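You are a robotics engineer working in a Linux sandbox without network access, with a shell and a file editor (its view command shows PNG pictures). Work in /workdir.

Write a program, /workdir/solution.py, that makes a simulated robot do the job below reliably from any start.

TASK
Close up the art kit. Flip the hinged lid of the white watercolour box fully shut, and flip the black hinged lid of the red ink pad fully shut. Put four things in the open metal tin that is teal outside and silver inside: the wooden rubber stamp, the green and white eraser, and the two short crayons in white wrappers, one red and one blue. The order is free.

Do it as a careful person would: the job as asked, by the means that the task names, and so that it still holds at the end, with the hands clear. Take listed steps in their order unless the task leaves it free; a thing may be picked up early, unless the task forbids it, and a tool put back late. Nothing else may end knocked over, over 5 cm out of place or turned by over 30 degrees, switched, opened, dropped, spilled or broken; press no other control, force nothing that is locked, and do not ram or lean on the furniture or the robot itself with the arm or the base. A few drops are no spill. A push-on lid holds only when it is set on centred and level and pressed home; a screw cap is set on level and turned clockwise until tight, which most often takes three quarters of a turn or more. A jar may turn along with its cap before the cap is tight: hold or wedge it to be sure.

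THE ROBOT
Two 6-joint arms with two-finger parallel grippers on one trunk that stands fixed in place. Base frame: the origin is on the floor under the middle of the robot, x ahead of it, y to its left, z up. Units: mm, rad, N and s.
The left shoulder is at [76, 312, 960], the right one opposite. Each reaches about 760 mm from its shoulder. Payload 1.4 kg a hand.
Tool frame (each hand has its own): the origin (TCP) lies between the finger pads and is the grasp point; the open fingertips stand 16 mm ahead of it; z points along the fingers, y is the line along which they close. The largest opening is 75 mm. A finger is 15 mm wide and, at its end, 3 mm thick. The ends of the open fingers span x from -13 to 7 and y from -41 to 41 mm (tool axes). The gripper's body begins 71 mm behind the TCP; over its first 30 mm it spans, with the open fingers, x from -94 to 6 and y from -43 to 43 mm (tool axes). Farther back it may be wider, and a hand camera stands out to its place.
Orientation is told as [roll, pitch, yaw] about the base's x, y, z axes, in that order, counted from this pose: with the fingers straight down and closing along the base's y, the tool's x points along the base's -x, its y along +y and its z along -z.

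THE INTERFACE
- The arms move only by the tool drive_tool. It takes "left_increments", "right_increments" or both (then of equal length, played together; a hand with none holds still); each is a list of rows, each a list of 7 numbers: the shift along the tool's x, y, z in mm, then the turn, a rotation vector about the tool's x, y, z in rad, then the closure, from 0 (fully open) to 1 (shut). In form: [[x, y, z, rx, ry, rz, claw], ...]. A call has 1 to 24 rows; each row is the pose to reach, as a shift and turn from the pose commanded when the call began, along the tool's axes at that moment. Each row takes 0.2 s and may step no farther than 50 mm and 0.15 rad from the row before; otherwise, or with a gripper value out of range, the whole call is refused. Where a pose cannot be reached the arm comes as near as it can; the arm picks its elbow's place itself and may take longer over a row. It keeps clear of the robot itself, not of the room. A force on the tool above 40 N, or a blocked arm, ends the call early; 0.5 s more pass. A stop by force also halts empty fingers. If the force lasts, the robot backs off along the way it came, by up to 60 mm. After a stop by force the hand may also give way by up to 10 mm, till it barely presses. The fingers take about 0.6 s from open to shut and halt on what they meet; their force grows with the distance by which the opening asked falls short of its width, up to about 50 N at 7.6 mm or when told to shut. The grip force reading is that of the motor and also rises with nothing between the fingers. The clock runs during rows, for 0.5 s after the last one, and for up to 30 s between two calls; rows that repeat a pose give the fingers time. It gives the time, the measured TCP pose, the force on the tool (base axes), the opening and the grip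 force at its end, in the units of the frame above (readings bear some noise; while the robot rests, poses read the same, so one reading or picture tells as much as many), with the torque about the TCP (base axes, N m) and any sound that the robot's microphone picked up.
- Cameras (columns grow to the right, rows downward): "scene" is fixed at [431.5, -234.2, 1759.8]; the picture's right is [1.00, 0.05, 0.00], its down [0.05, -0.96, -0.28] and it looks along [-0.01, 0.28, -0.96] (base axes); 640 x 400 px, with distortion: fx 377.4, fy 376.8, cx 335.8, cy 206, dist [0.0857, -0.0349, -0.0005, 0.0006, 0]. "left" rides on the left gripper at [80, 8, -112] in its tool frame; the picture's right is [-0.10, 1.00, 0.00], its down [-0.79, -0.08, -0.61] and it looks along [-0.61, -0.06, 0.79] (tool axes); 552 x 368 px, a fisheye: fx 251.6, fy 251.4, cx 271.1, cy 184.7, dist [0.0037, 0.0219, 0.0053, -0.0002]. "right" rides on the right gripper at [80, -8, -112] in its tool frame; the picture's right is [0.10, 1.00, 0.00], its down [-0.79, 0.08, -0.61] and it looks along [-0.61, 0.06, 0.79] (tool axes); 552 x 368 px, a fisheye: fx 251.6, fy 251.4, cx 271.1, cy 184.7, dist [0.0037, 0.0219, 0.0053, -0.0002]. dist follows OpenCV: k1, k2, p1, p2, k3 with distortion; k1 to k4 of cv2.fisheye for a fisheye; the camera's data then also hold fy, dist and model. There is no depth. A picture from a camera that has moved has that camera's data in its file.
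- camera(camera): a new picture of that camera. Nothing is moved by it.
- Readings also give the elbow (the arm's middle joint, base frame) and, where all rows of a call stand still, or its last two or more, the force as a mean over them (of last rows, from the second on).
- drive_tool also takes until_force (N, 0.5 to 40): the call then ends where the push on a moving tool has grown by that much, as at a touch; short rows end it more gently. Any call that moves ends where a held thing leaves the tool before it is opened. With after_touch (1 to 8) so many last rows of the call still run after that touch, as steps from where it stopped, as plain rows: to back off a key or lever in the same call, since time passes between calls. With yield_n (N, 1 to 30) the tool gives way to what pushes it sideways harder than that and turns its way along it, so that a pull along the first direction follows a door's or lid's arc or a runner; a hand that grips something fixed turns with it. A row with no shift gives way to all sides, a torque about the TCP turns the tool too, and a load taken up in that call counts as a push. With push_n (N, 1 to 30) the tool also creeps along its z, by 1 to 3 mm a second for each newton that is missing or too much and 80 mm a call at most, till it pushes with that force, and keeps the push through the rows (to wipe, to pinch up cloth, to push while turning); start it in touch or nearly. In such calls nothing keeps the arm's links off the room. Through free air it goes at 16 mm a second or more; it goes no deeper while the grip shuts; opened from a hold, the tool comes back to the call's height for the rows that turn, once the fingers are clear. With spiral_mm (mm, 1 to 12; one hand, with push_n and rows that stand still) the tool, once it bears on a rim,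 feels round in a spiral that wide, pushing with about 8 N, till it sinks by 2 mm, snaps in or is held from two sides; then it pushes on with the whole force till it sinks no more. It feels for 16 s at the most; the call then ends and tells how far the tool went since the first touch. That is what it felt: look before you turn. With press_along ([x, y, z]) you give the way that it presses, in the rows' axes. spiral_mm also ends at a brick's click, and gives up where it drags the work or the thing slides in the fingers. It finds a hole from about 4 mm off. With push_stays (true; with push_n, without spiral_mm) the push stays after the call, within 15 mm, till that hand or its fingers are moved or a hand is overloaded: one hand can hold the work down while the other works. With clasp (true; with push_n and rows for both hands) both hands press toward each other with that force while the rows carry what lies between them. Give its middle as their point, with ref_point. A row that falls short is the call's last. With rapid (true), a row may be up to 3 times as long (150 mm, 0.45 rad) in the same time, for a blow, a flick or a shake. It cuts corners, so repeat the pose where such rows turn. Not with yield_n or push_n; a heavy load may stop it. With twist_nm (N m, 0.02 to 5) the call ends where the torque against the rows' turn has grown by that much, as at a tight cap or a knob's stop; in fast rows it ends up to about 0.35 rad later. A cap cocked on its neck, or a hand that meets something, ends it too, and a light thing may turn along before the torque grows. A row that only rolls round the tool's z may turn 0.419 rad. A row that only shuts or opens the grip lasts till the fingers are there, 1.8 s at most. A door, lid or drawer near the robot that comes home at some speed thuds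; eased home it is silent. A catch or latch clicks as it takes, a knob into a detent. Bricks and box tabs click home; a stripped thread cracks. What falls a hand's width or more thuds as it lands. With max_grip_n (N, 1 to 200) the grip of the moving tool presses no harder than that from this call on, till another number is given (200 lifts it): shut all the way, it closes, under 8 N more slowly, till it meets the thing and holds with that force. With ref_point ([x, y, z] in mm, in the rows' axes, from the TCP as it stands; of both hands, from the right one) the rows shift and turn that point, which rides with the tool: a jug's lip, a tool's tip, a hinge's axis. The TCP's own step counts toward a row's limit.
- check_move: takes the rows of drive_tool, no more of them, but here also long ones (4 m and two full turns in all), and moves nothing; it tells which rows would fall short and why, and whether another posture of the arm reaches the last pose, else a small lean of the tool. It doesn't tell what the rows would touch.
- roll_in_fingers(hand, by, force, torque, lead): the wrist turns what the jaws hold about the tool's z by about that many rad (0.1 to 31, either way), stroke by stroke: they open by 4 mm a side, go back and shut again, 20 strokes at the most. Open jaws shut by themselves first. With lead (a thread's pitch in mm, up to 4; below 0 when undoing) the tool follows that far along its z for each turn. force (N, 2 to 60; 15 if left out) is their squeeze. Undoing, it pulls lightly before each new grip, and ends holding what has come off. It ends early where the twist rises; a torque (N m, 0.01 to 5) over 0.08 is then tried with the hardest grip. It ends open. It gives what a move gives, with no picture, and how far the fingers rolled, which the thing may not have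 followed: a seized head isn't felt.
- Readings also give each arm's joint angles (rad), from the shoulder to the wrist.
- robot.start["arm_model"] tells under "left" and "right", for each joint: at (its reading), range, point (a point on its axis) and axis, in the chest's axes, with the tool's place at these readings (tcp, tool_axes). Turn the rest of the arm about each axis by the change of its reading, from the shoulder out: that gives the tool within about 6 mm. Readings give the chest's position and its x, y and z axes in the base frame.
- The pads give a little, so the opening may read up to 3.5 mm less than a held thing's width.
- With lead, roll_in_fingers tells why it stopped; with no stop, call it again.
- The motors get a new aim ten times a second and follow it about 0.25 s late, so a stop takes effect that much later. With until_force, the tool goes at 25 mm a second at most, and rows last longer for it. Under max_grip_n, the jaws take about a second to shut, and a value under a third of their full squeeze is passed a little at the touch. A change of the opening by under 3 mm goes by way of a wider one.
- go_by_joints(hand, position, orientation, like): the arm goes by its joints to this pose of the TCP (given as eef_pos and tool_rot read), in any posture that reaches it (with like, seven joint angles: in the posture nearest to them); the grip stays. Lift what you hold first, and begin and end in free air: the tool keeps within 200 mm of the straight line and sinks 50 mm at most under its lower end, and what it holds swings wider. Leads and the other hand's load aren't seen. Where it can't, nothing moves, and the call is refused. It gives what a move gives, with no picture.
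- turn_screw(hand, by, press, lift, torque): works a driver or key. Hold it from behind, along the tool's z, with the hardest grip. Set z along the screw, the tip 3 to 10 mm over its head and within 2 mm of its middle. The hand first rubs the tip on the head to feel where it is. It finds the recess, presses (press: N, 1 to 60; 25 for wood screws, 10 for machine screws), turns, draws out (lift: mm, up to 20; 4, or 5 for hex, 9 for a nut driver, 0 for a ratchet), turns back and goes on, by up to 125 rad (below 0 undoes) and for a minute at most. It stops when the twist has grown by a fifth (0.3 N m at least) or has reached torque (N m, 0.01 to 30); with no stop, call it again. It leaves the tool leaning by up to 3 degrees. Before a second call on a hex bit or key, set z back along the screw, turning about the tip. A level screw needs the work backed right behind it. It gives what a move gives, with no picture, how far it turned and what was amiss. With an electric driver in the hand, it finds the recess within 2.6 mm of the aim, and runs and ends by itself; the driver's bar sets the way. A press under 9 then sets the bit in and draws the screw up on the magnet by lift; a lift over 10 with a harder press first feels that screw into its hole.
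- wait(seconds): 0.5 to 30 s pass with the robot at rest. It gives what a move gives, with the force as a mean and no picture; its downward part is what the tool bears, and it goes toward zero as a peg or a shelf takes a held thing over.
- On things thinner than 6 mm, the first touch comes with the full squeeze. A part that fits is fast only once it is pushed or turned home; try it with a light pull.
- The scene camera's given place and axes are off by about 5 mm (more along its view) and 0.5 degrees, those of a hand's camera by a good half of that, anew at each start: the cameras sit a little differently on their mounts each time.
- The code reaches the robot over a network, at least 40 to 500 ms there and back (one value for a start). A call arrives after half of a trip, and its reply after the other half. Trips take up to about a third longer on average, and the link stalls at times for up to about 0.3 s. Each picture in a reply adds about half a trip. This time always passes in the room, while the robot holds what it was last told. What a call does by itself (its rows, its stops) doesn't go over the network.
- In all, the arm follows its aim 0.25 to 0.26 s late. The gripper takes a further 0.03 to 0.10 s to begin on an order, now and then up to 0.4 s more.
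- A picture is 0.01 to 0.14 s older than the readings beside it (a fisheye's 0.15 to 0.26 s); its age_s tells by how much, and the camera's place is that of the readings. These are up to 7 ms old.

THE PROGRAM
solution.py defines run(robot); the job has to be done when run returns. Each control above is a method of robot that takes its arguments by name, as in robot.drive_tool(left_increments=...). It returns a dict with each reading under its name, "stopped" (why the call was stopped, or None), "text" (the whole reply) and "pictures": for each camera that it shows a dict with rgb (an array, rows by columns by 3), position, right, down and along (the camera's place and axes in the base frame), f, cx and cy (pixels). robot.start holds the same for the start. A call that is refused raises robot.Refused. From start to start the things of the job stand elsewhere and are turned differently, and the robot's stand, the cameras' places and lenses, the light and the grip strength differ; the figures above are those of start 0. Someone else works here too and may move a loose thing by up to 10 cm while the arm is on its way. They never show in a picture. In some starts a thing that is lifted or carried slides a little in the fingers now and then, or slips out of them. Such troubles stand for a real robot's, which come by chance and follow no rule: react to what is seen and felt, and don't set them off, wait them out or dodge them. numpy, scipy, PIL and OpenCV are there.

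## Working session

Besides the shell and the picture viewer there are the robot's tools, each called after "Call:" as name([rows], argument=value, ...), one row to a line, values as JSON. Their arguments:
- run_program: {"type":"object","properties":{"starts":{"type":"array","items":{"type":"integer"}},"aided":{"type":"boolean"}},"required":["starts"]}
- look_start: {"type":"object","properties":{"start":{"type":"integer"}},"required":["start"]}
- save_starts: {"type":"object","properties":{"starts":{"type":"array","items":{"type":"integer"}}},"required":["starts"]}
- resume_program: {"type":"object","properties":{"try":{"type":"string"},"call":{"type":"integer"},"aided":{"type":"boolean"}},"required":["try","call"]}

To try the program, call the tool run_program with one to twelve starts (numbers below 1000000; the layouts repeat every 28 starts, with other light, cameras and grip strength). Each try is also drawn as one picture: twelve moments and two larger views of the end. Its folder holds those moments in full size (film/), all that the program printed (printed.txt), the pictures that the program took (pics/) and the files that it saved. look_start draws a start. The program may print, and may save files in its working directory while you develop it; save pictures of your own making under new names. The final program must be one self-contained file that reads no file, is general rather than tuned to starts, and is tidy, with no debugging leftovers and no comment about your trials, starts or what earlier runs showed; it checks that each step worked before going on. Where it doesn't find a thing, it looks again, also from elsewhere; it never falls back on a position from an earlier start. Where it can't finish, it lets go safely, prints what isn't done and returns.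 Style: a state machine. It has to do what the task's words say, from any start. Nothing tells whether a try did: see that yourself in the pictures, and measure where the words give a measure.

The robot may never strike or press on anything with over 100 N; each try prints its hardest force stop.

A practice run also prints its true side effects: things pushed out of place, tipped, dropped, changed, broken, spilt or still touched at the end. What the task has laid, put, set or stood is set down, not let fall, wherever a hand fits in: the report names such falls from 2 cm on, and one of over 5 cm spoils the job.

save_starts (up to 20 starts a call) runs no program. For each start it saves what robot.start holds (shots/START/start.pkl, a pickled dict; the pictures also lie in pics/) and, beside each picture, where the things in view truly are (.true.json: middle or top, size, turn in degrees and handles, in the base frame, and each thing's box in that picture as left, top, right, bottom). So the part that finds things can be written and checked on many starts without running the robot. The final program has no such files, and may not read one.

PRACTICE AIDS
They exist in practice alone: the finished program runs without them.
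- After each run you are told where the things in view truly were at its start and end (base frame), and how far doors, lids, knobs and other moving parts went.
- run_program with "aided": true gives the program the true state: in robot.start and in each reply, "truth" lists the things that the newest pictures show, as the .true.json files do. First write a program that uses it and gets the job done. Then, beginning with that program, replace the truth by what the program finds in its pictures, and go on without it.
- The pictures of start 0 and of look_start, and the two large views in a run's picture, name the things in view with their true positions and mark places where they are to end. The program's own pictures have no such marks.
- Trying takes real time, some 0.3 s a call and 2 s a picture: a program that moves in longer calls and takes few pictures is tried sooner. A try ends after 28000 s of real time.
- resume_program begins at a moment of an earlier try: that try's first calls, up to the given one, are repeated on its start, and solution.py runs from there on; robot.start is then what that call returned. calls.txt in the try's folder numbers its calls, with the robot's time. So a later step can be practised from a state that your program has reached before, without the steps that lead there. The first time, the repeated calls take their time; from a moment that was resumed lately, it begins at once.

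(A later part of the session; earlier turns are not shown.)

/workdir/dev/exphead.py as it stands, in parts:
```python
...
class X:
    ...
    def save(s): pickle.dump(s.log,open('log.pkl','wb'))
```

```bash
cd /workdir; cat src/e_job.py
```

```text
# ------------------------------------------------------------------------------ state machine

MAX_ATTEMPTS, MAX_RIGHTING_ATTEMPTS = 14, 11
MAX_SETBACKS = 25
SEARCH_POINTS = np.array([(420, 30), (420, 230), (420, 440), (570, 420), (570, 230), (540, 30)])


class Job:
    """The state machine. Each state is a method that does its step, checks it and returns the next state."""

    def __init__(self, robot):
        self.robot = robot
        self.arms = [Arm(robot, "left"), Arm(robot, "right")]
        self.map = None
        self.known, self.doubted = {}, {name: [] for name in SHAPES}
        self.shut, self.pushed, self.turned_back = set(), set(), set()
        self.attempts, self.setbacks = dict.fromkeys(JOBS, 0), 0
        self.name = self.arm = self.grasp = self.rolled = self.sweep = self.target = None

    def run(self):
        state = self.survey
        while state:
            try:
                state = state()
            except (Setback, self.robot.Refused) as setback:
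                print(f"{self.name}: {setback}")
                self.setbacks += 1
                state = self.recover if self.setbacks <= MAX_SETBACKS else self.finish

    # What is known

    def in_tin_at(self, place):
        return TIN in self.known and bool(np.all(np.abs(self.known[TIN].to_own(place.foot)[:2]) < TIN_INSIDE))

    def in_tin(self, name):
        return name in self.known and self.in_tin_at(self.known[name])

    def needs_righting(self, name):
        return bool(self.known[name].shape.roll) and self.attempts[name] <= MAX_RIGHTING_ATTEMPTS

    def is_done(self, name):
        return name in self.shut if name in SHUT_SHAPES else self.in_tin(name) and not self.needs_righting(name)

    def missing(self):
        needed = [self.name] if self.name in SHUT_SHAPES else [TIN, self.name]
        return [name for name in needed if name not in self.known]

    def obstacles(self):
        return [thing for name, thing in self.known.items() if name != self.name]

    def destinations(self):
        """Where the job's thing may be set down: in the tin, or on open table if it has to be rolled first."""
        if self.needs_righting(self.name):
            return roll_destinations(self.arm, self.known[self.name].shape, self.obstacles(), self.map)
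        floor = grid(np.linspace(-75, 75, 11), np.linspace(-60, 60, 9), TIN_FLOOR)
        return dict.fromkeys(self.known[TIN].yaw + YAWS, self.known[TIN].to_room(floor))

    def note(self, name, place):
        """Notes where a thing is; what lies in the tin moves with it."""
        if name == TIN and TIN in self.known:
            before = self.known[TIN]
            turn = (place.yaw - before.yaw + np.pi / 2) % np.pi - np.pi / 2
            for thing in [self.known[other] for other in JOBS if self.in_tin(other)]:
                thing.foot, thing.yaw = place.foot + turned(thing.foot - before.foot, turn), thing.yaw + turn
        self.known[name] = place

    def surfaces(self, name, shape):
        """The spots over which the shape's seed may lie, surface by surface. The colours in an open box
        pass for the loose things, so it is searched only when all else has failed."""
        table = grid(*(np.arange(low, high, shape.step) for low, high in WORK_AREA), TABLE_Z)
        raised = []
        for base in (TIN, *SHUT_SHAPES) if name in LOOSE_THINGS else ():
            if base in self.known:
                corner = np.r_[TIN_INSIDE, TIN_FLOOR] if base == TIN else self.known[base].shape.solids[0][1]
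                covered = np.all(np.abs(self.known[base].to_own(table)[:, :2]) < corner[:2], axis=1)
                if base == TIN or base in self.shut or self.attempts[name] > MAX_ATTEMPTS / 2:
                    raised.append(table[covered] + corner[2] * UP)
                table = table[~covered]
        overhang = np.linalg.norm(shape.seed[:2]) + 10
        return [table[self.map.inside(table) > -overhang], *raised]

    def sight(self, view, name, around=None, radius=180, loyalty=0.02):
        """Where the view shows the thing, or None. Its last known place and way of resting win a near tie."""
        last, fits = self.known.get(name), []
        stay = last and last.shape in SHAPES[name] and view.refine(last.shape, np.r_[last.foot, last.yaw])
        if stay and stay.score > PERFECT:
            return stay
        for shape in SHAPES[name]:
            for spots in self.surfaces(name, shape):
                if around is not None:
                    spots = spots[np.linalg.norm(spots[:, :2] - around[:2], axis=1) < radius]
                fits += view.search(shape, spots)
        usual = stay.shape if stay else SHAPES[name][0]
        best = max(filter(None, [stay, *fits]), default=None,
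                   key=lambda fit: fit.score + loyalty * (fit is stay) + 0.04 * (fit.shape is usual))
        return best if best and best.score >= FOUND else None

    def read_scene(self, view):
        """Brings what is known up to date with a scene picture. Things in the tin are hard to see from afar,
        so only a clear sight undoes a job, and what turns up in there is left for a hand camera to find."""
        for name in (TIN, *JOBS):
            if name != TIN and self.is_done(name):
                place = self.sight(view, name, self.known[name].foot)
                if place and place.score > CERTAIN:
                    self.shut.discard(name)
                    self.note(name, place)
                continue
            place = self.sight(view, name)
            doubted = place and any(np.linalg.norm(place.foot - foot) < 20 for foot in self.doubted[name])
            if place and not doubted and not (name in LOOSE_THINGS and self.in_tin_at(place)):
                self.note(name, place)
            elif name not in self.pushed:
                self.known.pop(name, None)

    def plan(self):
        thing, obstacles = self.known[self.name], self.obstacles()
        if self.name in SHUT_SHAPES:
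            self.sweep = plan_sweep(self.arm, thing, obstacles)
            return self.sweep is not None
        if self.needs_righting(self.name) and can_roll(self.arm, thing, obstacles, self.map):
            self.grasp, self.rolled = roll_grasps(thing.shape)
        else:
            self.grasp, self.target = plan_grasp(self.arm, thing, self.destinations(), obstacles, self.map)
            self.rolled = None
        return self.grasp is not None

    def check_place(self, view):
        """Finds the job's thing in a hand picture and plans anew; tells whether it is about where it was."""
        before = self.known[self.name]
        after = self.sight(view, self.name, before.foot)
        if not (after and (after.score > LIKELY or self.in_tin_at(after))) and self.name not in self.pushed:
            self.doubted[self.name].append(before.foot)
            raise Setback("not where it was thought to be")
        after = self.known[self.name] = after or before
        shift, turn = np.linalg.norm(after.foot - before.foot), after.yaw - before.yaw
        if after.shape is before.shape and shift < 5 and np.cos(turn) > 0.995:
            return True
        if not self.plan():
            raise Setback("cannot be reached as it lies")
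        return shift < 15 and np.cos(turn) ** 2 > 0.9

    def look_from(self, tip, axes, opening=None):
        self.arm.rise(TRAVEL_Z - 10)
        self.arm.move((tip, axes), opening=opening)
        return self.arm.look(self.map)

    def look_at(self, point, axes, opening=None):
        """Backs the hand off from the point along the fingers, to travel height, and looks."""
        return self.look_from(point - axes[:, 2] * (point[2] - TRAVEL_Z) / axes[2, 2], axes, opening)

    def touch_tolerance(self):
        """How far off its height a touch may come. A hand can be off for good, so this grows with each attempt."""
        return 10 + 2 * self.attempts[self.name]

    def holds(self):
        return abs(self.arm.opening - self.grasp.width) < 5.5

    def put_back(self):
        tip, axes = self.grasp.on(self.known[self.name])
        for _ in range(3):
            with suppress(Setback):
                if np.linalg.norm(self.arm.pose()[0][:2] - tip[:2]) > 20:
                    self.arm.rise(TRAVEL_Z, pace=18)
                    self.arm.move((np.r_[tip[:2], TRAVEL_Z], axes), pace=22)
                self.arm.touch_down(tip, axes)
                return

    def let_go(self, opening):
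        """Takes the weight of the hand off the thing, opens the fingers and draws them out."""
        tip, axes = self.arm.pose(self.arm.aim)
        self.arm.move((tip + self.arm.shortfall() * UP, axes), pace=6)
        self.arm.set_fingers(opening)
        self.arm.load = []
        self.arm.rise(self.arm.pose()[0][2] + 35, pace=12)

    # States

    def survey(self):
        """With the arms out of the way, finds everything in the scene picture and takes up the next job."""
        for arm in self.arms:
            arm.park()
        view = View(self.robot.camera(camera="scene")["pictures"]["scene"])
        first, self.map = self.map is None, TableMap(view)
        if first:
            for arm in self.arms:
                arm.look(self.map, self.robot.start["pictures"][arm.side], arm.calibrated_at)
        self.read_scene(view)
        self.map.tin = self.known.get(TIN)
        left = [name for name in JOBS if not self.is_done(name) and self.attempts[name] < MAX_ATTEMPTS]
        if not left:
            return self.finish
        self.name = min(left, key=lambda name: self.attempts[name] // 3)
        self.attempts[self.name] += 1
        return self.search if self.missing() else self.choose

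    def search(self):
        """Looks into the tin and over the table with the hand cameras for what the scene picture misses."""
        for self.arm in self.arms[::-1] if self.arm is self.arms[1] else self.arms:
            side = np.sign(self.arm.pivots[0, 1])
            points = np.c_[SEARCH_POINTS * [1, side], np.full(len(SEARCH_POINTS), TRAVEL_Z + 30)]
            poses = [(point, attitude(self.arm.bearing(point), -0.2)) for point in points]
            if self.name in LOOSE_THINGS and TIN in self.known:
                inside = self.known[TIN].foot + grid([-35, 35], 45 * side, 0)
                inside = inside[self.arm.radius(inside) < 620]
                poses[:0] = [pose for point in inside for pose in plan_views(self.arm, point, self.known[TIN])[:3:2]]
            for tip, axes in poses:
                view = self.look_from(tip, axes, FULL_OPENING)
                for name in self.missing():
                    place = self.sight(view, name, tip, radius=260)
                    if place and place.score > SURE:
                        self.note(name, place)
                        self.doubted[name].clear()
                if not self.missing():
                    self.arm.park()
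                    return self.survey if self.is_done(self.name) else self.choose
            self.arm.park()
        self.attempts[self.name] += 2
        raise Setback("not seen")

    def choose(self):
        """Gives the job to the nearer arm that can do it."""
        foot = self.known[self.name].foot
        for self.arm in sorted(self.arms, key=lambda arm: arm.radius(foot)):
            if self.plan():
                return self.view_box if self.name in SHUT_SHAPES else self.view_thing
        self.doubted[self.name].append(foot)
        raise Setback("out of both arms' reach")

    def view_box(self):
        """Looks at the open box from close by, until it is where the last look had it."""
        for _ in range(3):
            if self.check_place(self.look_at(self.known[self.name].foot, self.sweep[1], 0)):
                return self.flip_lid
        raise Setback("does not stay in place")

    def flip_lid(self):
        """Pushes the lid along its arc with the shut fingers and presses it home."""
        path, axes = self.sweep
        self.pushed.add(self.name)
        self.arm.move((np.r_[path[0, :2], TRAVEL_Z], axes), (path[0] + 25 * UP, axes), pace=20)
        self.arm.move((path[0], axes), pace=10)
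        if self.arm.shortfall() > 9:
            raise Setback("the fingers did not get behind the lid")
        self.arm.move(*[(tip, axes) for tip in path[1:-2]], pace=8)
        height = self.arm.touch_down(path[-1], axes)
        self.arm.rise(path[-1, 2] + 30, pace=12)
        if abs(height) > self.touch_tolerance():
            raise Setback(f"the fingers came to rest {height:.0f} mm from the shut lid's height")
        return self.check_lid

    def check_lid(self):
        """A shut lid hides all the colour in the box."""
        box = self.known[self.name]
        view = self.look_at(box.foot, self.sweep[1])
        shut = Placed(SHUT_SHAPES[self.name], box.foot, box.yaw)
        half_x, half_y, _ = shut.shape.solids[0][1]
        tray = box.to_room(grid(np.linspace(8 - half_x, half_x - 8, 20), np.linspace(5 - half_y, half_y - 5, 12), 12))
        if np.mean(view.read(view.colours["vivid"], tray) > 0.6) > 0.08:
            raise Setback("its colours still show")
        self.known[self.name] = shut
        self.shut.add(self.name)
        return self.survey

    def view_thing(self):
        """Looks at the thing from travel height and again from just above, until both looks agree."""
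        for _ in range(4):
            tip, axes = self.grasp.on(self.known[self.name])
            if not self.check_place(self.look_at(tip, axes, self.grasp.opening)):
                continue
            if self.is_done(self.name):
                return self.survey
            tip, axes = self.grasp.on(self.known[self.name])
            self.arm.move((np.r_[tip[:2], TRAVEL_Z], axes), (tip + 55 * UP, axes), opening=self.grasp.opening, pace=22)
            if self.check_place(self.arm.look(self.map)):
                if np.linalg.norm(turn_between(axes, self.grasp.on(self.known[self.name])[1])) < 0.35:
                    return self.grip
        raise Setback("does not stay in place")

    def grip(self):
        """Lowers the fingers round the thing, shuts them and lifts it."""
        thing = self.known[self.name]
        tip, axes = self.grasp.on(thing)
        self.arm.move((tip + 42 * UP, axes), opening=self.grasp.opening, pace=14)
        if len(self.grasp.lowest_ends()):
            height = self.arm.touch_down(tip, axes)
        else:
            self.arm.move((tip, axes), pace=10)
            height = self.arm.shortfall()
        if height > self.touch_tolerance():
            raise Setback("the fingers met something on their way down")
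        self.arm.set_fingers(0)
        if not self.holds():
            raise Setback(f"the fingers shut to {self.arm.opening:.0f} mm")
        self.arm.load = self.grasp.load(thing.shape)
        self.arm.rise(tip[2] + 25, pace=10)
        self.arm.rise(tip[2] + 45 if self.rolled else TRAVEL_Z, pace=18)
        if not self.holds():
            raise Setback("slipped from the fingers")
        return self.roll if self.rolled else self.carry

    def roll(self):
        """Turns a tipped thing over and sets it down where it lay; the next survey sees how it has settled."""
        tip, axes = self.rolled.on(self.known[self.name])
        self.arm.move((tip + 40 * UP, axes), pace=14)
        self.arm.touch_down(tip, axes)
        self.let_go(self.rolled.opening)
        del self.known[self.name]
        return self.survey

    def carry(self):
        """Takes the thing over its new place, and makes sure that the tin is still where it was.
        If no table shows from there, the hand takes its bearings from a little way back."""
        tip, axes = self.grasp.on(self.target)
        back = self.arm.pose()[0][:2] - tip[:2]
        for spot in (tip[:2], tip[:2] + 110 * back / max(np.linalg.norm(back), 110)):
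            self.arm.move((np.r_[spot, TRAVEL_Z], axes), pace=22)
            if not self.holds():
                raise Setback("slipped from the fingers")
            view = self.arm.look(self.map)
            if view.located:
                break
        if not view.shows_rim(self.known[TIN]) and self.name not in self.turned_back:
            self.turned_back.add(self.name)
            raise Setback("the tin seems to have moved")
        return self.set_down

    def set_down(self):
        """Lowers the thing until it rests, and lets go."""
        tip, axes = self.grasp.on(self.target)
        self.arm.move((np.r_[tip[:2], TRAVEL_Z], axes), (tip + 40 * UP, axes), pace=16)
        if self.arm.shortfall() > 10 or self.arm.touch_down(tip, axes) > 22:
            raise Setback("met something on the way down")
        self.known[self.name] = self.target
        self.let_go(self.grasp.release().opening)
        return self.check_tin if self.in_tin(self.name) else self.survey

    def check_tin(self):
        """Sees that the thing lies in the tin, if need be from several sides."""
        for pose in plan_views(self.arm, self.target.foot, self.known[TIN])[:4]:
            place = self.sight(self.look_from(*pose, FULL_OPENING), self.name, self.target.foot, 110, loyalty=0.05)
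            if place and (self.in_tin_at(place) or place.score > SURE):
                self.note(self.name, place)
                return self.survey
        del self.known[self.name]
        raise Setback("not seen in the tin")

    def recover(self):
        """After a setback: lets go of what is still gripped, where it was taken from, and starts afresh."""
        arm = self.arm
        if arm and self.grasp and arm.asked_opening == 0 and arm.opening > 2.5:
            opening = min(max(self.grasp.opening, arm.opening + 10), FULL_OPENING)
            if arm.load:
                self.put_back()
                self.let_go(opening)
            else:
                arm.set_fingers(opening)
        for arm in self.arms:
            arm.load = []
        return self.survey if self.setbacks < MAX_SETBACKS else self.finish

    def finish(self):
        """Takes the hands clear and tells how the job stands."""
        for arm in self.arms:
            with suppress(Setback, self.robot.Refused):
                arm.park()
        faults = [f"the {name} is not shut" for name in SHUT_SHAPES if name not in self.shut]
        for name in LOOSE_THINGS:
            if not self.in_tin(name):
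                faults.append(f"the {name} is not in the tin")
            elif self.known[name].shape.roll:
                faults.append(f"the {name} lies tipped over")
        print("Not done: " + "; ".join(faults) if faults else "Both lids are shut and all four things are in the tin.")
        return None


def run(robot):
    Job(robot).run()
```

```bash
cd /workdir; cat src/c_arm.py; cat src/z_debug.py; cat build.sh
```

```text
# -------------------------------------------------------------------------------------- arms

TIP_AHEAD = 16.0
FULL_OPENING = 75.0
GRIP_FORCE = 22.0
TOOL_DOWN = np.diag([-1.0, 1.0, -1.0])
JOINT_FRICTION = np.array([3.5, 12.0, 7.0, 5.0, 6.0, 5.0]) / 1000
JOINT_SAG = np.array([0.0, 1.5, -5.0, 2.0, 0.0, 0.0]) / 1000
# The elbow stays well bent, since a stretched arm follows its commands badly.
JOINT_MARGINS = np.array([[0.06, -0.06], [0.06, -0.06], [0.665, -0.06], [0.11, -0.11], [0.06, -0.06], [0.06, -0.06]])


class Setback(Exception):
    """A step did not go as planned."""


def attitude(yaw, pitch=0.0, roll=0.0):
    """Tool axes. Pitch below 0 points the fingers away from the camera; roll tilts the closing line."""
    return Rotation.from_euler("yxz", [pitch, roll, yaw]).as_matrix() @ TOOL_DOWN


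def turn_between(axes, goal):
    return Rotation.from_matrix(goal @ axes.T).as_rotvec()


@lru_cache(maxsize=None)
def hand_bodies(opening):
    """Points on the two fingers, the gripper's body and its camera, in tool axes from between the fingertips."""
    fingers = ([], [])
    for back in np.arange(0, 79, 6):
        far_side = np.interp(back, [0, 55, 78], [-6, -54, -94])
        thickness = np.interp(back, [0, 25, 40, 60, 78], [3, 6, 12, 19, 25])
        across = np.linspace(far_side, 7, 2 + back // 20)
        for finger, side in zip(fingers, (-1, 1)):
            finger.append(grid(across, side * (opening / 2 + np.array([0, thickness])), -back))
    half_width = max(50.0, opening / 2 + 25)
    body = grid(np.linspace(-94, 9, 6), np.linspace(-half_width, half_width, 5), [-73, -100, -130])
    camera = grid([30, 55, 75, 98], [-20, 20], [-120, -145])
    return np.vstack(fingers[0]), np.vstack(fingers[1]), body, camera


class Arm:
    """One arm. Its poses are (fingertip, tool axes) on the map, corrected for what its joints misread."""

    def __init__(self, robot, side):
        self.robot, self.side = robot, side
        start = robot.start
        model = start["arm_model"][side]
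        chest, origin = np.array(start["chest axes"]).T, np.array(start["chest position"])
        self.moving = [i for i, (low, high) in enumerate(model["range"]) if high > low]
        self.home, self.limits = np.array(model["at"])[self.moving], np.array(model["range"])[self.moving]
        self.pivots = np.array(model["point"])[self.moving] @ chest.T + origin
        self.joint_axes = np.array(model["axis"])[self.moving] @ chest.T
        self.joint_axes /= np.linalg.norm(self.joint_axes, axis=1)[:, None]
        self.home_axes = chest @ np.array(model["tool_axes"]).T
        self.home_tip = chest @ model["tcp"] + origin + TIP_AHEAD * self.home_axes[:, 2]
        self.take(start)
        self.restart_from_reading()
        self.in_step, self.parked = True, False
        self.asked_opening, self.load = self.opening, []
        camera = View(start["pictures"][side])
        tcp, axes = self.commanded
        self.camera_offset = axes.T @ (camera.position - tcp) - [0, 0, TIP_AHEAD]
        self.camera_axes = axes.T @ camera.axes
        self.error = np.zeros(9)
        self.doubt = np.diag([0.03] * 6 + [10, 10, 3]) ** 2
        self.calibrated_at = self.joints

    def take(self, reply):
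        self.reply = reply
        self.joints = np.array(reply[self.side + "_joint angles"])[self.moving]
        self.opening = reply[self.side + "_opening"]

    def restart_from_reading(self):
        rotation = Rotation.from_euler("xyz", self.reply[self.side + "_tool_rot"]).as_matrix()
        self.commanded = np.array(self.reply[self.side + "_eef_pos"]), rotation @ TOOL_DOWN
        self.aim, self.lead = self.joints, np.zeros(6)

    # Kinematics

    def chain(self, joints, error):
        """Fingertip, tool axes, and each joint's pivot and axis. error: six joint offsets and a shift."""
        turns = Rotation.from_rotvec(self.joint_axes * (joints + error[:6] - self.home)[:, None]).as_matrix()
        rotation, shift, pivots, axes = np.eye(3), error[6:], [], []
        for pivot, axis, turn in zip(self.pivots, self.joint_axes, turns):
            pivots.append(rotation @ pivot + shift)
            axes.append(rotation @ axis)
            shift, rotation = shift + rotation @ (pivot - turn @ pivot), rotation @ turn
        return rotation @ self.home_tip + shift, rotation @ self.home_axes, np.array(pivots), np.array(axes)

    def pose(self, joints=None):
        return self.chain(self.joints if joints is None else joints, self.error)[:2]

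    def as_read(self, joints):
        """The TCP pose that the robot reads at these joint angles."""
        tip, axes = self.chain(joints, np.zeros(9))[:2]
        return tip - TIP_AHEAD * axes[:, 2], axes

    def solve(self, tip, axes, joints=None):
        """Joint angles for the pose; out of range, the place counts for more than the attitude."""
        joints = self.home if joints is None else joints
        low, high = (self.limits + JOINT_MARGINS).T
        for _ in range(30):
            at, now, pivots, joint_axes = self.chain(joints, self.error)
            miss = np.r_[tip - at, 60 * turn_between(now, axes)]
            jacobian = np.r_[np.cross(joint_axes, at - pivots).T, 60 * joint_axes.T]
            step = np.linalg.solve(jacobian.T @ jacobian + 30 * np.eye(6), jacobian.T @ miss)
            jacobian[:, ((joints <= low) & (step < 0)) | ((joints >= high) & (step > 0))] = 0
            step = np.linalg.solve(jacobian.T @ jacobian + 30 * np.eye(6), jacobian.T @ miss)
            joints = np.clip(joints + step / max(1, np.abs(step).max() / 0.5), low, high)
            if np.abs(step).max() < 5e-4:
                break
        return joints

    def reaches(self, tip, axes, tilt=0.01):
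        at, now = self.pose(self.solve(tip, axes))
        return np.linalg.norm(at - tip) < 2 and np.linalg.norm(turn_between(now, axes)) < tilt

    def radius(self, point):
        """How far out from the shoulder the point lies."""
        return np.linalg.norm((point - self.pivots[0])[..., :2], axis=-1)

    def bearing(self, point):
        """The yaw at which the arm faces the point."""
        away = np.asarray(point) - self.pivots[0]
        return np.arctan2(away[..., 1], away[..., 0])

    # Moving

    def move(self, *poses, opening=None, pace=32.0):
        """Takes the fingertip in straight lines through the poses, `pace` mm in each row."""
        if opening is not None:
            self.asked_opening = opening
        self.parked = False
        stations = [self.commanded]
        for goal_tip, goal_axes in poses:
            first, first_tip = self.aim, self.pose(self.aim)[0]
            last = self.solve(goal_tip, goal_axes)
            last_tip = self.pose(last)[0]
            count = int(max(np.linalg.norm(last_tip - first_tip) / pace, np.abs(last - first).max() / 0.1)) + 1
            for share in np.arange(1, count + 1) / count:
                between = first + share * (last - first)
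                joints = self.solve(first_tip + share * (last_tip - first_tip), self.pose(between)[1], between)
                # Each joint trails its command by its friction, so the command leads by as much.
                self.lead = np.clip(self.lead + 2 * (joints - self.aim), -JOINT_FRICTION, JOINT_FRICTION)
                self.aim = joints
                stations.append(self.as_read(joints + self.lead + JOINT_SAG))
        rows = []
        for (tcp, axes), (next_tcp, next_axes) in zip(stations, stations[1:] + stations[-1:]):
            shift, turn = next_tcp - tcp, turn_between(axes, next_axes)
            count = int(max(np.linalg.norm(shift) / 44, np.linalg.norm(turn) / 0.135)) + 1
            rows += [(tcp + share * shift, Rotation.from_rotvec(share * turn).as_matrix() @ axes)
                     for share in np.arange(1, count + 1) / count]
        for i in range(0, len(rows), 20):
            self.drive(rows[i:i + 20])

    def drive(self, poses):
        tcp, axes = self.commanded
        claw = 1 - self.asked_opening / FULL_OPENING
        rows = [[*map(float, axes.T @ (to - tcp)), *map(float, axes.T @ turn_between(axes, facing)), claw]
                for to, facing in poses]
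        try:
            self.take(self.robot.drive_tool(**{self.side + "_increments": rows}, max_grip_n=GRIP_FORCE))
            trouble = self.reply["stopped"] or ("out of reach" in self.reply["text"] and "out of reach")
        except self.robot.Refused as refusal:
            trouble = str(refusal)
        self.commanded = poses[-1]
        if trouble:
            self.restart_from_reading()
            self.in_step = False
            raise Setback(trouble)

    def set_fingers(self, opening):
        self.asked_opening = opening
        self.drive([self.commanded] * 2)

    def rise(self, height, **options):
        tip, axes = self.pose(self.aim)
        if tip[2] < height:
            self.move((np.r_[tip[:2], height], axes), **options)

    def shortfall(self):
        """How far the fingertip is above where it was sent."""
        return self.pose()[0][2] - self.pose(self.aim)[0][2]

    def touch_down(self, tip, axes):
        """Lowers the hand until it rests on something, and tells how far above `tip` that is."""
        self.move((tip + 13 * UP, axes), pace=14)
        trailing = self.shortfall()
        if trailing < 8:
            for depth in (5, 11, 17):
                self.move((tip - depth * UP, axes), pace=6)
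                if self.shortfall() > trailing + 3.5:
                    break
        return self.pose()[0][2] - tip[2]

    def park(self):
        """Goes beside the table, out of the scene camera's way."""
        if self.parked:
            return
        side = np.sign(self.pivots[0, 1])
        beside = np.array([200.0, 480 * side, 985.0]), attitude(0.87 * side, -0.17)
        for _ in range(2):
            with suppress(Setback):
                self.rise(TRAVEL_Z)
                self.move(beside, pace=36)
                break
        if not self.in_step:
            # A stop leaves the commanded pose unknown; a move by joints sets it anew.
            self.aim, self.lead = self.solve(*beside), np.zeros(6)
            tcp, axes = self.commanded = self.as_read(self.aim)
            like = np.array(self.reply[self.side + "_joint angles"])
            like[self.moving] = self.aim
            angles = Rotation.from_matrix(axes @ TOOL_DOWN).as_euler("xyz")
            self.take(self.robot.go_by_joints(hand=self.side, position=tcp.tolist(), orientation=angles.tolist(),
                                              like=like.tolist()))
            self.in_step = True
        self.parked = True

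    # Looking

    def look(self, table_map, picture=None, joints=None):
        """The hand camera's view, from where the table's pattern shows the camera to be."""
        if picture is None:
            picture, joints = self.robot.camera(camera=self.side)["pictures"][self.side], self.joints
        view = View(picture)
        self.place_camera(view, joints)
        tip, axes = self.pose(joints)
        view.hide([body @ axes.T + tip for body in (*hand_bodies(self.opening)[:3], *self.load)])
        travel = np.linalg.norm(joints - self.calibrated_at)
        before = self.error
        doubt = self.doubt + np.diag([0.002 + 0.008 * travel] * 6 + [0.5 + 1.5 * travel] * 3) ** 2
        for reach, tolerance in ((24, 5.0), (5, 2.5), (3, 2.0)):
            places, shifts = table_map.matches(view, reach)
            fit = len(places) >= 10 and self.fit_error(view, joints, places, shifts, before, doubt, tolerance)
            self.error = fit[0] if fit else before
            self.place_camera(view, joints)
            if not fit:
                break
        else:
            self.doubt, self.calibrated_at, view.located = fit[1], joints, True
        view.classify(table_map.bare_points, table_map.floor)
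        return view

    def place_camera(self, view, joints):
        tip, axes = self.pose(joints)
        view.position, view.axes = tip + axes @ self.camera_offset, axes @ self.camera_axes

    def fit_error(self, view, joints, places, shifts, before, doubt, tolerance):
        """The arm's error and its covariance that best explain the patches' shifts; None if too few agree."""
        pivots, joint_axes = self.chain(joints, self.error)[2:]
        motion = np.concatenate([np.cross(joint_axes, places[:, None] - pivots),
                                 np.tile(np.eye(3), (len(places), 1, 1))], axis=1)
        rays = (places - view.position)[:, None]
        effect = (motion - rays * motion[..., 2:] / rays[..., 2:])[..., :2].transpose(0, 2, 1)
        shifts = shifts + effect @ (self.error - before)
        belief = np.linalg.inv(doubt)

        def estimate(weights):
            information = belief + np.einsum("n,nij,nik->jk", weights, effect, effect)
            change = np.linalg.solve(information, np.einsum("n,nij,ni->j", weights, effect, shifts))
            return change, np.linalg.norm(shifts - effect @ change, axis=1), information

        random = np.random.default_rng(0)
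        trials = [estimate(1.0 * (random.permutation(len(places)) < 3)) for _ in range(150)]
        change, misses, information = max(trials, key=lambda trial: (trial[1] < tolerance).sum())
        for _ in range(5):
            change, misses, information = estimate(0.25 / (1 + (1.5 * misses / tolerance) ** 2) ** 2)
        if (misses < tolerance).sum() >= max(10, 0.25 * len(places)):
            return before + change, np.linalg.inv(information)
        return None




# ---- development logging
import pickle as _pk, time as _time, traceback as _tb
np.set_printoptions(precision=1, suppress=True, linewidth=200)
_LOG = {"views": [], "finds": [], "replies": []}
_TN = {TIN: 'pencil tin', PAINT_BOX: 'box of watercolours', INK_PAD: 'ink pad', STAMP: 'rubber stamp', ERASER: 'eraser', BLUE_CRAYON: 'crayon', RED_CRAYON: 'crayon'}
_S = {"truth": [], "job": None, "inl": None, "n": 0}


class _Robot:
    def __init__(s, r): s.r = r; s.start = r.start; s.Refused = r.Refused
    def __getattr__(s, k):
        f = getattr(s.r, k)
        def g(**kw):
            o = f(**kw); _S["n"] += 1
            if o.get("truth") and k == "camera": _S["truth"] = o["truth"]
            _LOG["replies"].append((k, kw, {a: b for a, b in o.items() if a != "pictures"}))
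            for l in o["text"].split("\n"):
                if "heard" in l: print("   ", l)
            return o
        return g


def _wrap(cls, name):
    def deco(w):
        f = getattr(cls, name)
        def g(*a, **k): return w(f, *a, **k)
        g.__name__ = name
        setattr(cls, name, g)
    return deco


@_wrap(Arm, "fit_error")
def _(f, s, view, joints, places, shifts, *a):
    o = f(s, view, joints, places, shifts, *a)
    _S["inl"] = (len(places), round(float(np.median(np.linalg.norm(shifts, axis=1))), 1), bool(o))
    return o


@_wrap(Arm, "look")
def _(f, s, m, picture=None, joints=None):
    q = s.joints if joints is None else joints
    p0, R0 = s.pose(q); _S["inl"] = None; e0 = s.error
    v = f(s, m, picture, joints); p1, R1 = s.pose(q)
    pa, Ra = s.pose(s.aim)
    print(f"  look#{_S['n']} {s.side[0]} tip {p1} moved {p1 - p0} {np.degrees(turn_between(R0, R1))} servo {s.pose()[0] - pa} {_S['inl']}", "" if e0 is not s.error else "NOT CALIBRATED")
    _LOG["views"].append(dict(cam=s.side, picture=v.picture, position=v.position, axes=v.axes, joints=q, error=s.error, e0=e0, opening=s.opening, load=s.load, truth=_S["truth"], n=_S["n"], name=_S["job"].name, state=_S.get("state")))
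    return v


@_wrap(TableMap, "__init__")
def _(f, s, v):
    f(s, v)
    _LOG["views"].append(dict(cam="scene", picture=v.picture, position=v.position, axes=v.axes, truth=_S["truth"], n=_S["n"], name=_S["job"].name, state="survey"))


@_wrap(View, "refine")
def _(f, s, *a, **k):
    o = f(s, *a, **k)
    _S["best"] = max(_S.get("best", 0), o.score); _S["last"] = o.score
    _S.setdefault("by", {})[id(o.shape)] = max(_S.get("by", {}).get(id(o.shape), 0), o.score)
    return o


@_wrap(Job, "sight")
def _(f, s, view, name, *a, **kw):
    _S["best"] = 0; _S["by"] = {}; old = s.known.get(name)
    k = f(s, view, name, *a, **kw); t = ""
    hand = view.picture["model"] == "fisheye"
    if k:
        c = [x for x in _S["truth"] if x["name"] == _TN[name] and "centre" in x]
        if c:
            c = min(c, key=lambda x: np.linalg.norm(x["centre"][:2] - k.foot[:2]))
            t = f"true-diff {k.foot[:2] - c['centre'][:2]} {(np.degrees(k.yaw) - c['yaw'] + 180) % 360 - 180:.0f} tilt {c.get('tilt')}"
        if len(SHAPES[name]) > 1: t += " by " + "/".join(f"{_S['by'].get(id(x), 0):.2f}" for x in SHAPES[name])
        if name == INK_PAD: t += f" flipped {view.refine(k.shape, np.r_[k.foot, k.yaw + np.pi]).score:.2f}"
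        _LOG["finds"].append((len(_LOG["views"]) - 1, name, SHAPES[name].index(k.shape), k.foot, k.yaw, k.score))
        if hand or old is None or old.shape is not k.shape or np.linalg.norm(old.foot - k.foot) > 5 and not (name != TIN and s.is_done(name) and k.score < 0.8):
            print(f"    v{len(_LOG['views']) - 1} {name}/{SHAPES[name].index(k.shape)} {k.score:.2f} (best {_S['best']:.2f} stay {_S['last']:.2f}) {k.foot} {np.degrees(k.yaw):.0f} {t}")
    elif hand or name == TIN or not s.is_done(name):
        print(f"    v{len(_LOG['views']) - 1} {name} NOT FOUND {_S['best']:.2f}")
    return k


@_wrap(View, "shows_rim")
def _(f, s, t):
    o = f(s, t)
    if not o: print(f"    v{len(_LOG['views']) - 1} RIM NOT SEEN")
    return o


@_wrap(Arm, "touch_down")
def _(f, s, tip, axes):
    o = f(s, tip, axes); print(f"  touch {o:.1f} short {s.shortfall():.1f} xy {s.pose()[0][:2] - tip[:2]} F {s.reply[s.side + '_ft_force']}"); return o


@_wrap(Arm, "set_fingers")
def _(f, s, o):
    f(s, o); print(f"  fingers {o} -> {s.opening} {s.reply[s.side + '_grip_force']} N z {s.pose()[0][2]:.1f}")


for _n in "survey search choose view_box flip_lid check_lid view_thing grip roll carry set_down check_tin recover finish".split():
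    if hasattr(Job, _n):
        @_wrap(Job, _n)
        def _(f, s, _n=_n):
            _S["job"] = s; _S["state"] = _n
            x = f"open {s.arm.opening}" if _n in ("carry", "set_down") else ""
            if _n == "grip": x = f"{np.degrees(Rotation.from_matrix(s.grasp.on(s.known[s.name])[1] @ TOOL_DOWN).as_euler('yxz'))} {s.grasp.tip} {s.grasp.opening}"
            print(f"[{_S['n']}] t={max(a.reply['t'] for a in s.arms):.0f} cpu={_time.process_time():.0f} {_n} {s.name} {x}")
            return f(s)

_run = run


def run(robot):
    try:
        _run(_Robot(robot))
    except Exception:
        print(_tb.format_exc())
    _LOG["start"] = robot.start
    print(" " * 2600)
    _pk.dump(_LOG, open("log.pkl", "wb"))
#!/bin/sh
cd /workdir
cat src/a_shapes.py src/b_view.py src/c_arm.py src/d_plan.py src/e_job.py > solution.py
cp solution.py dev/core.py
[ "$1" = final ] || cat src/z_debug.py >> solution.py
python3 -c "import ast;ast.parse(open('solution.py').read())" && wc -l solution.py
```

```bash
cd /workdir; cmp solution.py dev/final_a.py && cat > solution.py <<'EOF'
def run(robot):
    print(robot.start["text"][:900])
    for cam in ("left", "scene"):
        r = robot.camera(camera=cam)
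        for t in r.get("truth", []):
            if "crayon" in t["name"]:
                print(cam, t)
EOF
```

```text
(no output)
```

Call:
resume_program(try="038_start1027", call=45, aided=true)

```text
start 1027: the program ran to its end; ended at 92 s after 2 calls; force stops 0; side effects: crayon on the floor; picture: runs/039_start1027/film.png
truly, at the start (base frame, mm): paint box lid middle [579.0, 220.0, 792.0], turned to 95.0 degrees (shut 0.0, open 180.0); ink pad lid middle [580.0, -308.0, 793.0], turned to 100.1 degrees (shut 0.0, open 180.0); rubber stamp middle [413.0, 203.0, 784.0], turned -169.0 degrees; tin top [514.0, -41.0, 754.0], turned 168.0 degrees; eraser middle [588.0, -242.0, 756.0], turned 34.0 degrees; crayon middle [464.0, 319.0, 754.0], turned 78.0 degrees; crayon middle [456.0, -382.0, 754.0], turned -131.0 degrees; pencil tin middle [514.0, -41.0, 778.0], turned 168.0 degrees; ink pad middle [580.0, -356.0, 756.0], turned 0.0 degrees; box of watercolours middle [536.0, 220.0, 756.0], turned -90.0 degrees; mulberry pencil middle [666.0, -22.0, 754.0], turned -91.0 degrees
truly, at the end (base frame, mm): paint box lid middle [536.0, 220.0, 764.0], turned to -0.0 degrees (shut 0.0, open 180.0); ink pad lid middle [580.0, -308.0, 793.0], turned to 100.1 degrees (shut 0.0, open 180.0); rubber stamp middle [464.0, 15.0, 788.0], turned 169.0 degrees; tin top [514.0, -41.0, 754.0], turned 168.0 degrees; eraser middle [588.0, -242.0, 756.0], turned 34.0 degrees; crayon middle [353.0, 371.0, 616.0], turned 94.0 degrees; crayon middle [456.0, -382.0, 754.0], turned -131.0 degrees; box of watercolours middle [536.0, 220.0, 756.0], turned -90.0 degrees; pumpkin pencil middle [767.0, 240.0, 757.0], turned -104.0 degrees; blush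 pencil middle [775.0, 239.0, 757.0], turned -104.0 degrees; peach pencil middle [783.0, 236.0, 757.0], turned -104.0 degrees; salmon pencil middle [791.0, 234.0, 757.0], turned -104.0 degrees; amber pencil middle [756.0, 140.0, 754.0], turned -12.0 degrees; burnt umber pencil middle [752.0, 124.0, 754.0], turned -12.0 degrees; pencil tin middle [514.0, -41.0, 778.0], turned 168.0 degrees; lemon yellow pencil middle [757.0, 105.0, 754.0], turned -11.0 degrees
truly, parts that move: paint box lid turns from 0 (shut) to 180 (open) degrees: 95 at the start, -0 to 95 on the way, -0 at the end; ink pad lid turns from 0 (shut) to 180 (open) degrees: 100.1 at the start, 100.1 to 100.1 on the way, 100.1 at the end
t: 91.7
left_eef_pos: [464.1, 322.6, 810.4]
left_tool_rot: [-0.057, -0.154, 1.352]
left_ft_force: [-0.4, -0.1, 1.5]
left_ft_torque: [-0.09, 0.01, 0.05]
left_opening: 36.1
left_grip_force: 0.1
left_joint angles: [-0.106, 0.613, 0.0, 1.698, 0.726, 1.696, 1.236]
left_elbow: [231.0, 318.0, 1175.9]
right_eef_pos: [197.3, -479.8, 1000.3]
right_tool_rot: [0.0, -0.169, -0.871]
right_ft_force: [0.4, 1.0, 0.0]
right_ft_torque: [0.02, -0.01, -0.01]
right_opening: 74.9
right_grip_force: 0.0
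right_joint angles: [-0.916, -0.161, 0.0, 1.876, 1.257, 1.564, -0.044]
right_elbow: [47.0, -282.0, 1221.1]
left joints allow a turn about the tool's z of: [3.491, -0.698]
chest position: [-0.1, 0.1, 959.9]
chest axes: [[1.0, 0.0, 0.0], [0.0, 1.0, 0.0], [0.0, 0.0, 1.0]]
left {'name': 'crayon', 'centre': [377.0, 367.0, 754.0], 'size': [92.0, 8.0, 8.0], 'yaw': 78.0, 'tilt': 87, 'foot_top_z': [750.0, 758.0]}
left {'name': 'crayon', 'centre': [456.0, -382.0, 754.0], 'size': [92.0, 8.0, 8.0], 'yaw': -131.0, 'tilt': 0, 'foot_top_z': [750.0, 758.0]}
scene {'name': 'crayon', 'centre': [357.0, 371.0, 714.0], 'size': [92.0, 8.0, 8.0], 'yaw': 85.0, 'tilt': 146, 'foot_top_z': [693.0, 734.0]}
scene {'name': 'crayon', 'centre': [456.0, -382.0, 754.0], 'size': [92.0, 8.0, 8.0], 'yaw': -131.0, 'tilt': 0, 'foot_top_z': [750.0, 758.0]}
```

Call:
resume_program(try="038_start1027", call=47, aided=true)

```text
start 1027: the program ran to its end; ended at 95 s after 2 calls; force stops 0; side effects: crayon on the floor; picture: runs/040_start1027/film.png
truly, at the start (base frame, mm): paint box lid middle [579.0, 220.0, 792.0], turned to 95.0 degrees (shut 0.0, open 180.0); ink pad lid middle [580.0, -308.0, 793.0], turned to 100.1 degrees (shut 0.0, open 180.0); rubber stamp middle [413.0, 203.0, 784.0], turned -169.0 degrees; tin top [514.0, -41.0, 754.0], turned 168.0 degrees; eraser middle [588.0, -242.0, 756.0], turned 34.0 degrees; crayon middle [464.0, 319.0, 754.0], turned 78.0 degrees; crayon middle [456.0, -382.0, 754.0], turned -131.0 degrees; pencil tin middle [514.0, -41.0, 778.0], turned 168.0 degrees; ink pad middle [580.0, -356.0, 756.0], turned 0.0 degrees; box of watercolours middle [536.0, 220.0, 756.0], turned -90.0 degrees; mulberry pencil middle [666.0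, -22.0, 754.0], turned -91.0 degrees
truly, at the end (base frame, mm): paint box lid middle [536.0, 220.0, 764.0], turned to -0.0 degrees (shut 0.0, open 180.0); ink pad lid middle [580.0, -308.0, 793.0], turned to 100.1 degrees (shut 0.0, open 180.0); rubber stamp middle [464.0, 15.0, 788.0], turned 169.0 degrees; tin top [514.0, -41.0, 754.0], turned 168.0 degrees; eraser middle [588.0, -242.0, 756.0], turned 34.0 degrees; crayon middle [-340.0, 974.0, 4.0], turned 136.0 degrees; crayon middle [456.0, -382.0, 754.0], turned -131.0 degrees; box of watercolours middle [536.0, 220.0, 756.0], turned -90.0 degrees; pumpkin pencil middle [767.0, 240.0, 757.0], turned -104.0 degrees; blush pencil middle [775.0, 239.0, 757.0], turned -104.0 degrees; peach pencil middle [783.0, 236.0, 757.0], turned -104.0 degrees; salmon pencil middle [791.0, 234.0, 757.0], turned -104.0 degrees; amber pencil middle [756.0, 140.0, 754.0], turned -12.0 degrees; burnt umber pencil middle [752.0, 124.0, 754.0], turned -12.0 degrees; pencil tin middle [514.0, -41.0, 778.0], turned 168.0 degrees; lemon yellow pencil middle [757.0, 105.0, 754.0], turned -11.0 degrees
truly, parts that move: paint box lid turns from 0 (shut) to 180 (open) degrees: 95 at the start, -0 to 95 on the way, -0 at the end; ink pad lid turns from 0 (shut) to 180 (open) degrees: 100.1 at the start, 100.1 to 100.1 on the way, 100.1 at the end
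t: 94.6
left_eef_pos: [464.8, 322.9, 768.4]
left_tool_rot: [-0.059, -0.154, 1.352]
left_ft_force: [-1.9, -0.1, 5.6]
left_ft_torque: [0.03, 0.08, 0.07]
left_opening: 36.1
left_grip_force: 0.1
left_joint angles: [-0.106, 0.7, 0.0, 1.744, 0.593, 1.696, 1.234]
left_elbow: [249.0, 320.0, 1161.9]
right_eef_pos: [197.3, -479.9, 1000.3]
right_tool_rot: [0.0, -0.169, -0.871]
right_ft_force: [0.4, 1.0, 0.1]
right_ft_torque: [0.02, -0.01, -0.01]
right_opening: 74.9
right_grip_force: 0.0
right_joint angles: [-0.916, -0.161, 0.0, 1.876, 1.257, 1.564, -0.044]
right_elbow: [47.0, -282.0, 1221.1]
left joints allow a turn about the tool's z of: [3.491, -0.698]
chest position: [-0.2, -0.0, 959.9]
chest axes: [[1.0, 0.0, 0.0001], [0.0, 1.0, 0.0001], [-0.0001, -0.0001, 1.0]]
left {'name': 'crayon', 'centre': [-340.0, 974.0, 4.0], 'size': [92.0, 8.0, 8.0], 'yaw': 136.0, 'tilt': 1, 'foot_top_z': [0.0, 8.0]}
left {'name': 'crayon', 'centre': [456.0, -382.0, 754.0], 'size': [92.0, 8.0, 8.0], 'yaw': -131.0, 'tilt': 0, 'foot_top_z': [750.0, 758.0]}
scene {'name': 'crayon', 'centre': [-340.0, 974.0, 4.0], 'size': [92.0, 8.0, 8.0], 'yaw': 136.0, 'tilt': 1, 'foot_top_z': [0.0, 8.0]}
scene {'name': 'crayon', 'centre': [456.0, -382.0, 754.0], 'size': [92.0, 8.0, 8.0], 'yaw': -131.0, 'tilt': 0, 'foot_top_z': [750.0, 758.0]}
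```

```bash
cd /workdir; ls runs/039_start1027/pics; python3 - <<'EOF'
from PIL import Image
import glob
a=Image.open('runs/038_start1027/pics/056_left.png')
fs=sorted(glob.glob('runs/039_start1027/pics/*.png'))
print(fs)
ims=[a]+[Image.open(f) for f in fs if 'left' in f][-1:]+[Image.open(f) for f in fs if 'scene' in f][-1:]
W=sum(i.width for i in ims); H=max(i.height for i in ims)
m=Image.new('RGB',(W,H)); x=0
for i in ims: m.paste(i,(x,0)); x+=i.width
m.save('dev/m1.png')
EOF
cp dev/final_a.py solution.py
```

```text
061_left.json
061_left.png
062_scene.json
062_scene.png
['runs/039_start1027/pics/061_left.png', 'runs/039_start1027/pics/062_scene.png']
```

View /workdir/dev/m1.png

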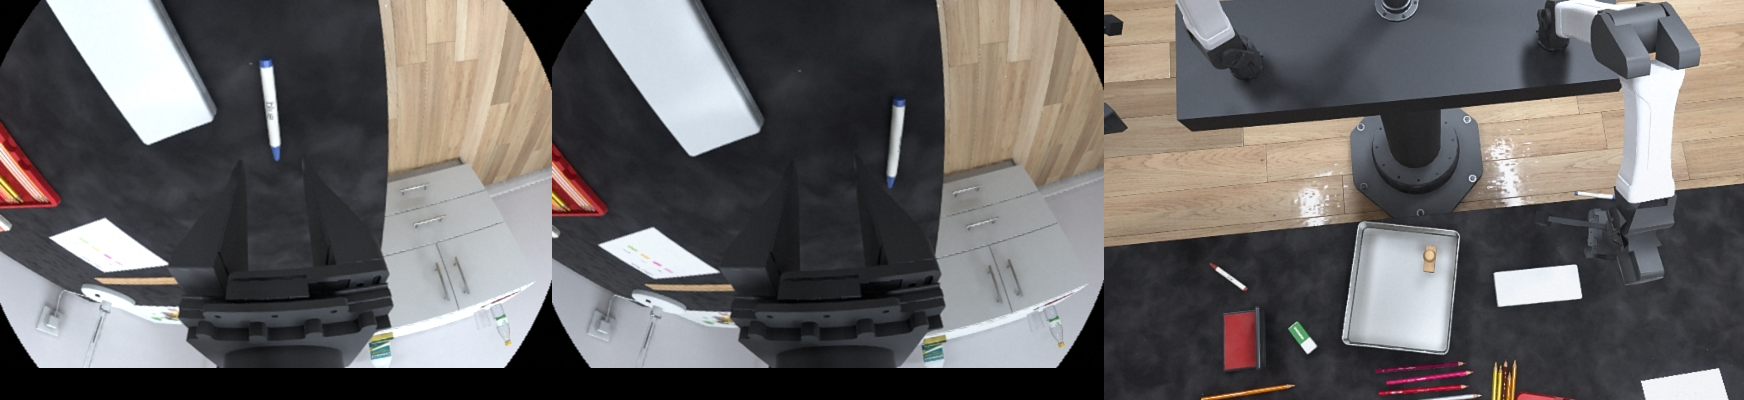

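```bash
cd /workdir; cmp solution.py dev/final_a.py && cmp solution.py runs/038_start1027/solution.py && echo same
```

```text
same
```

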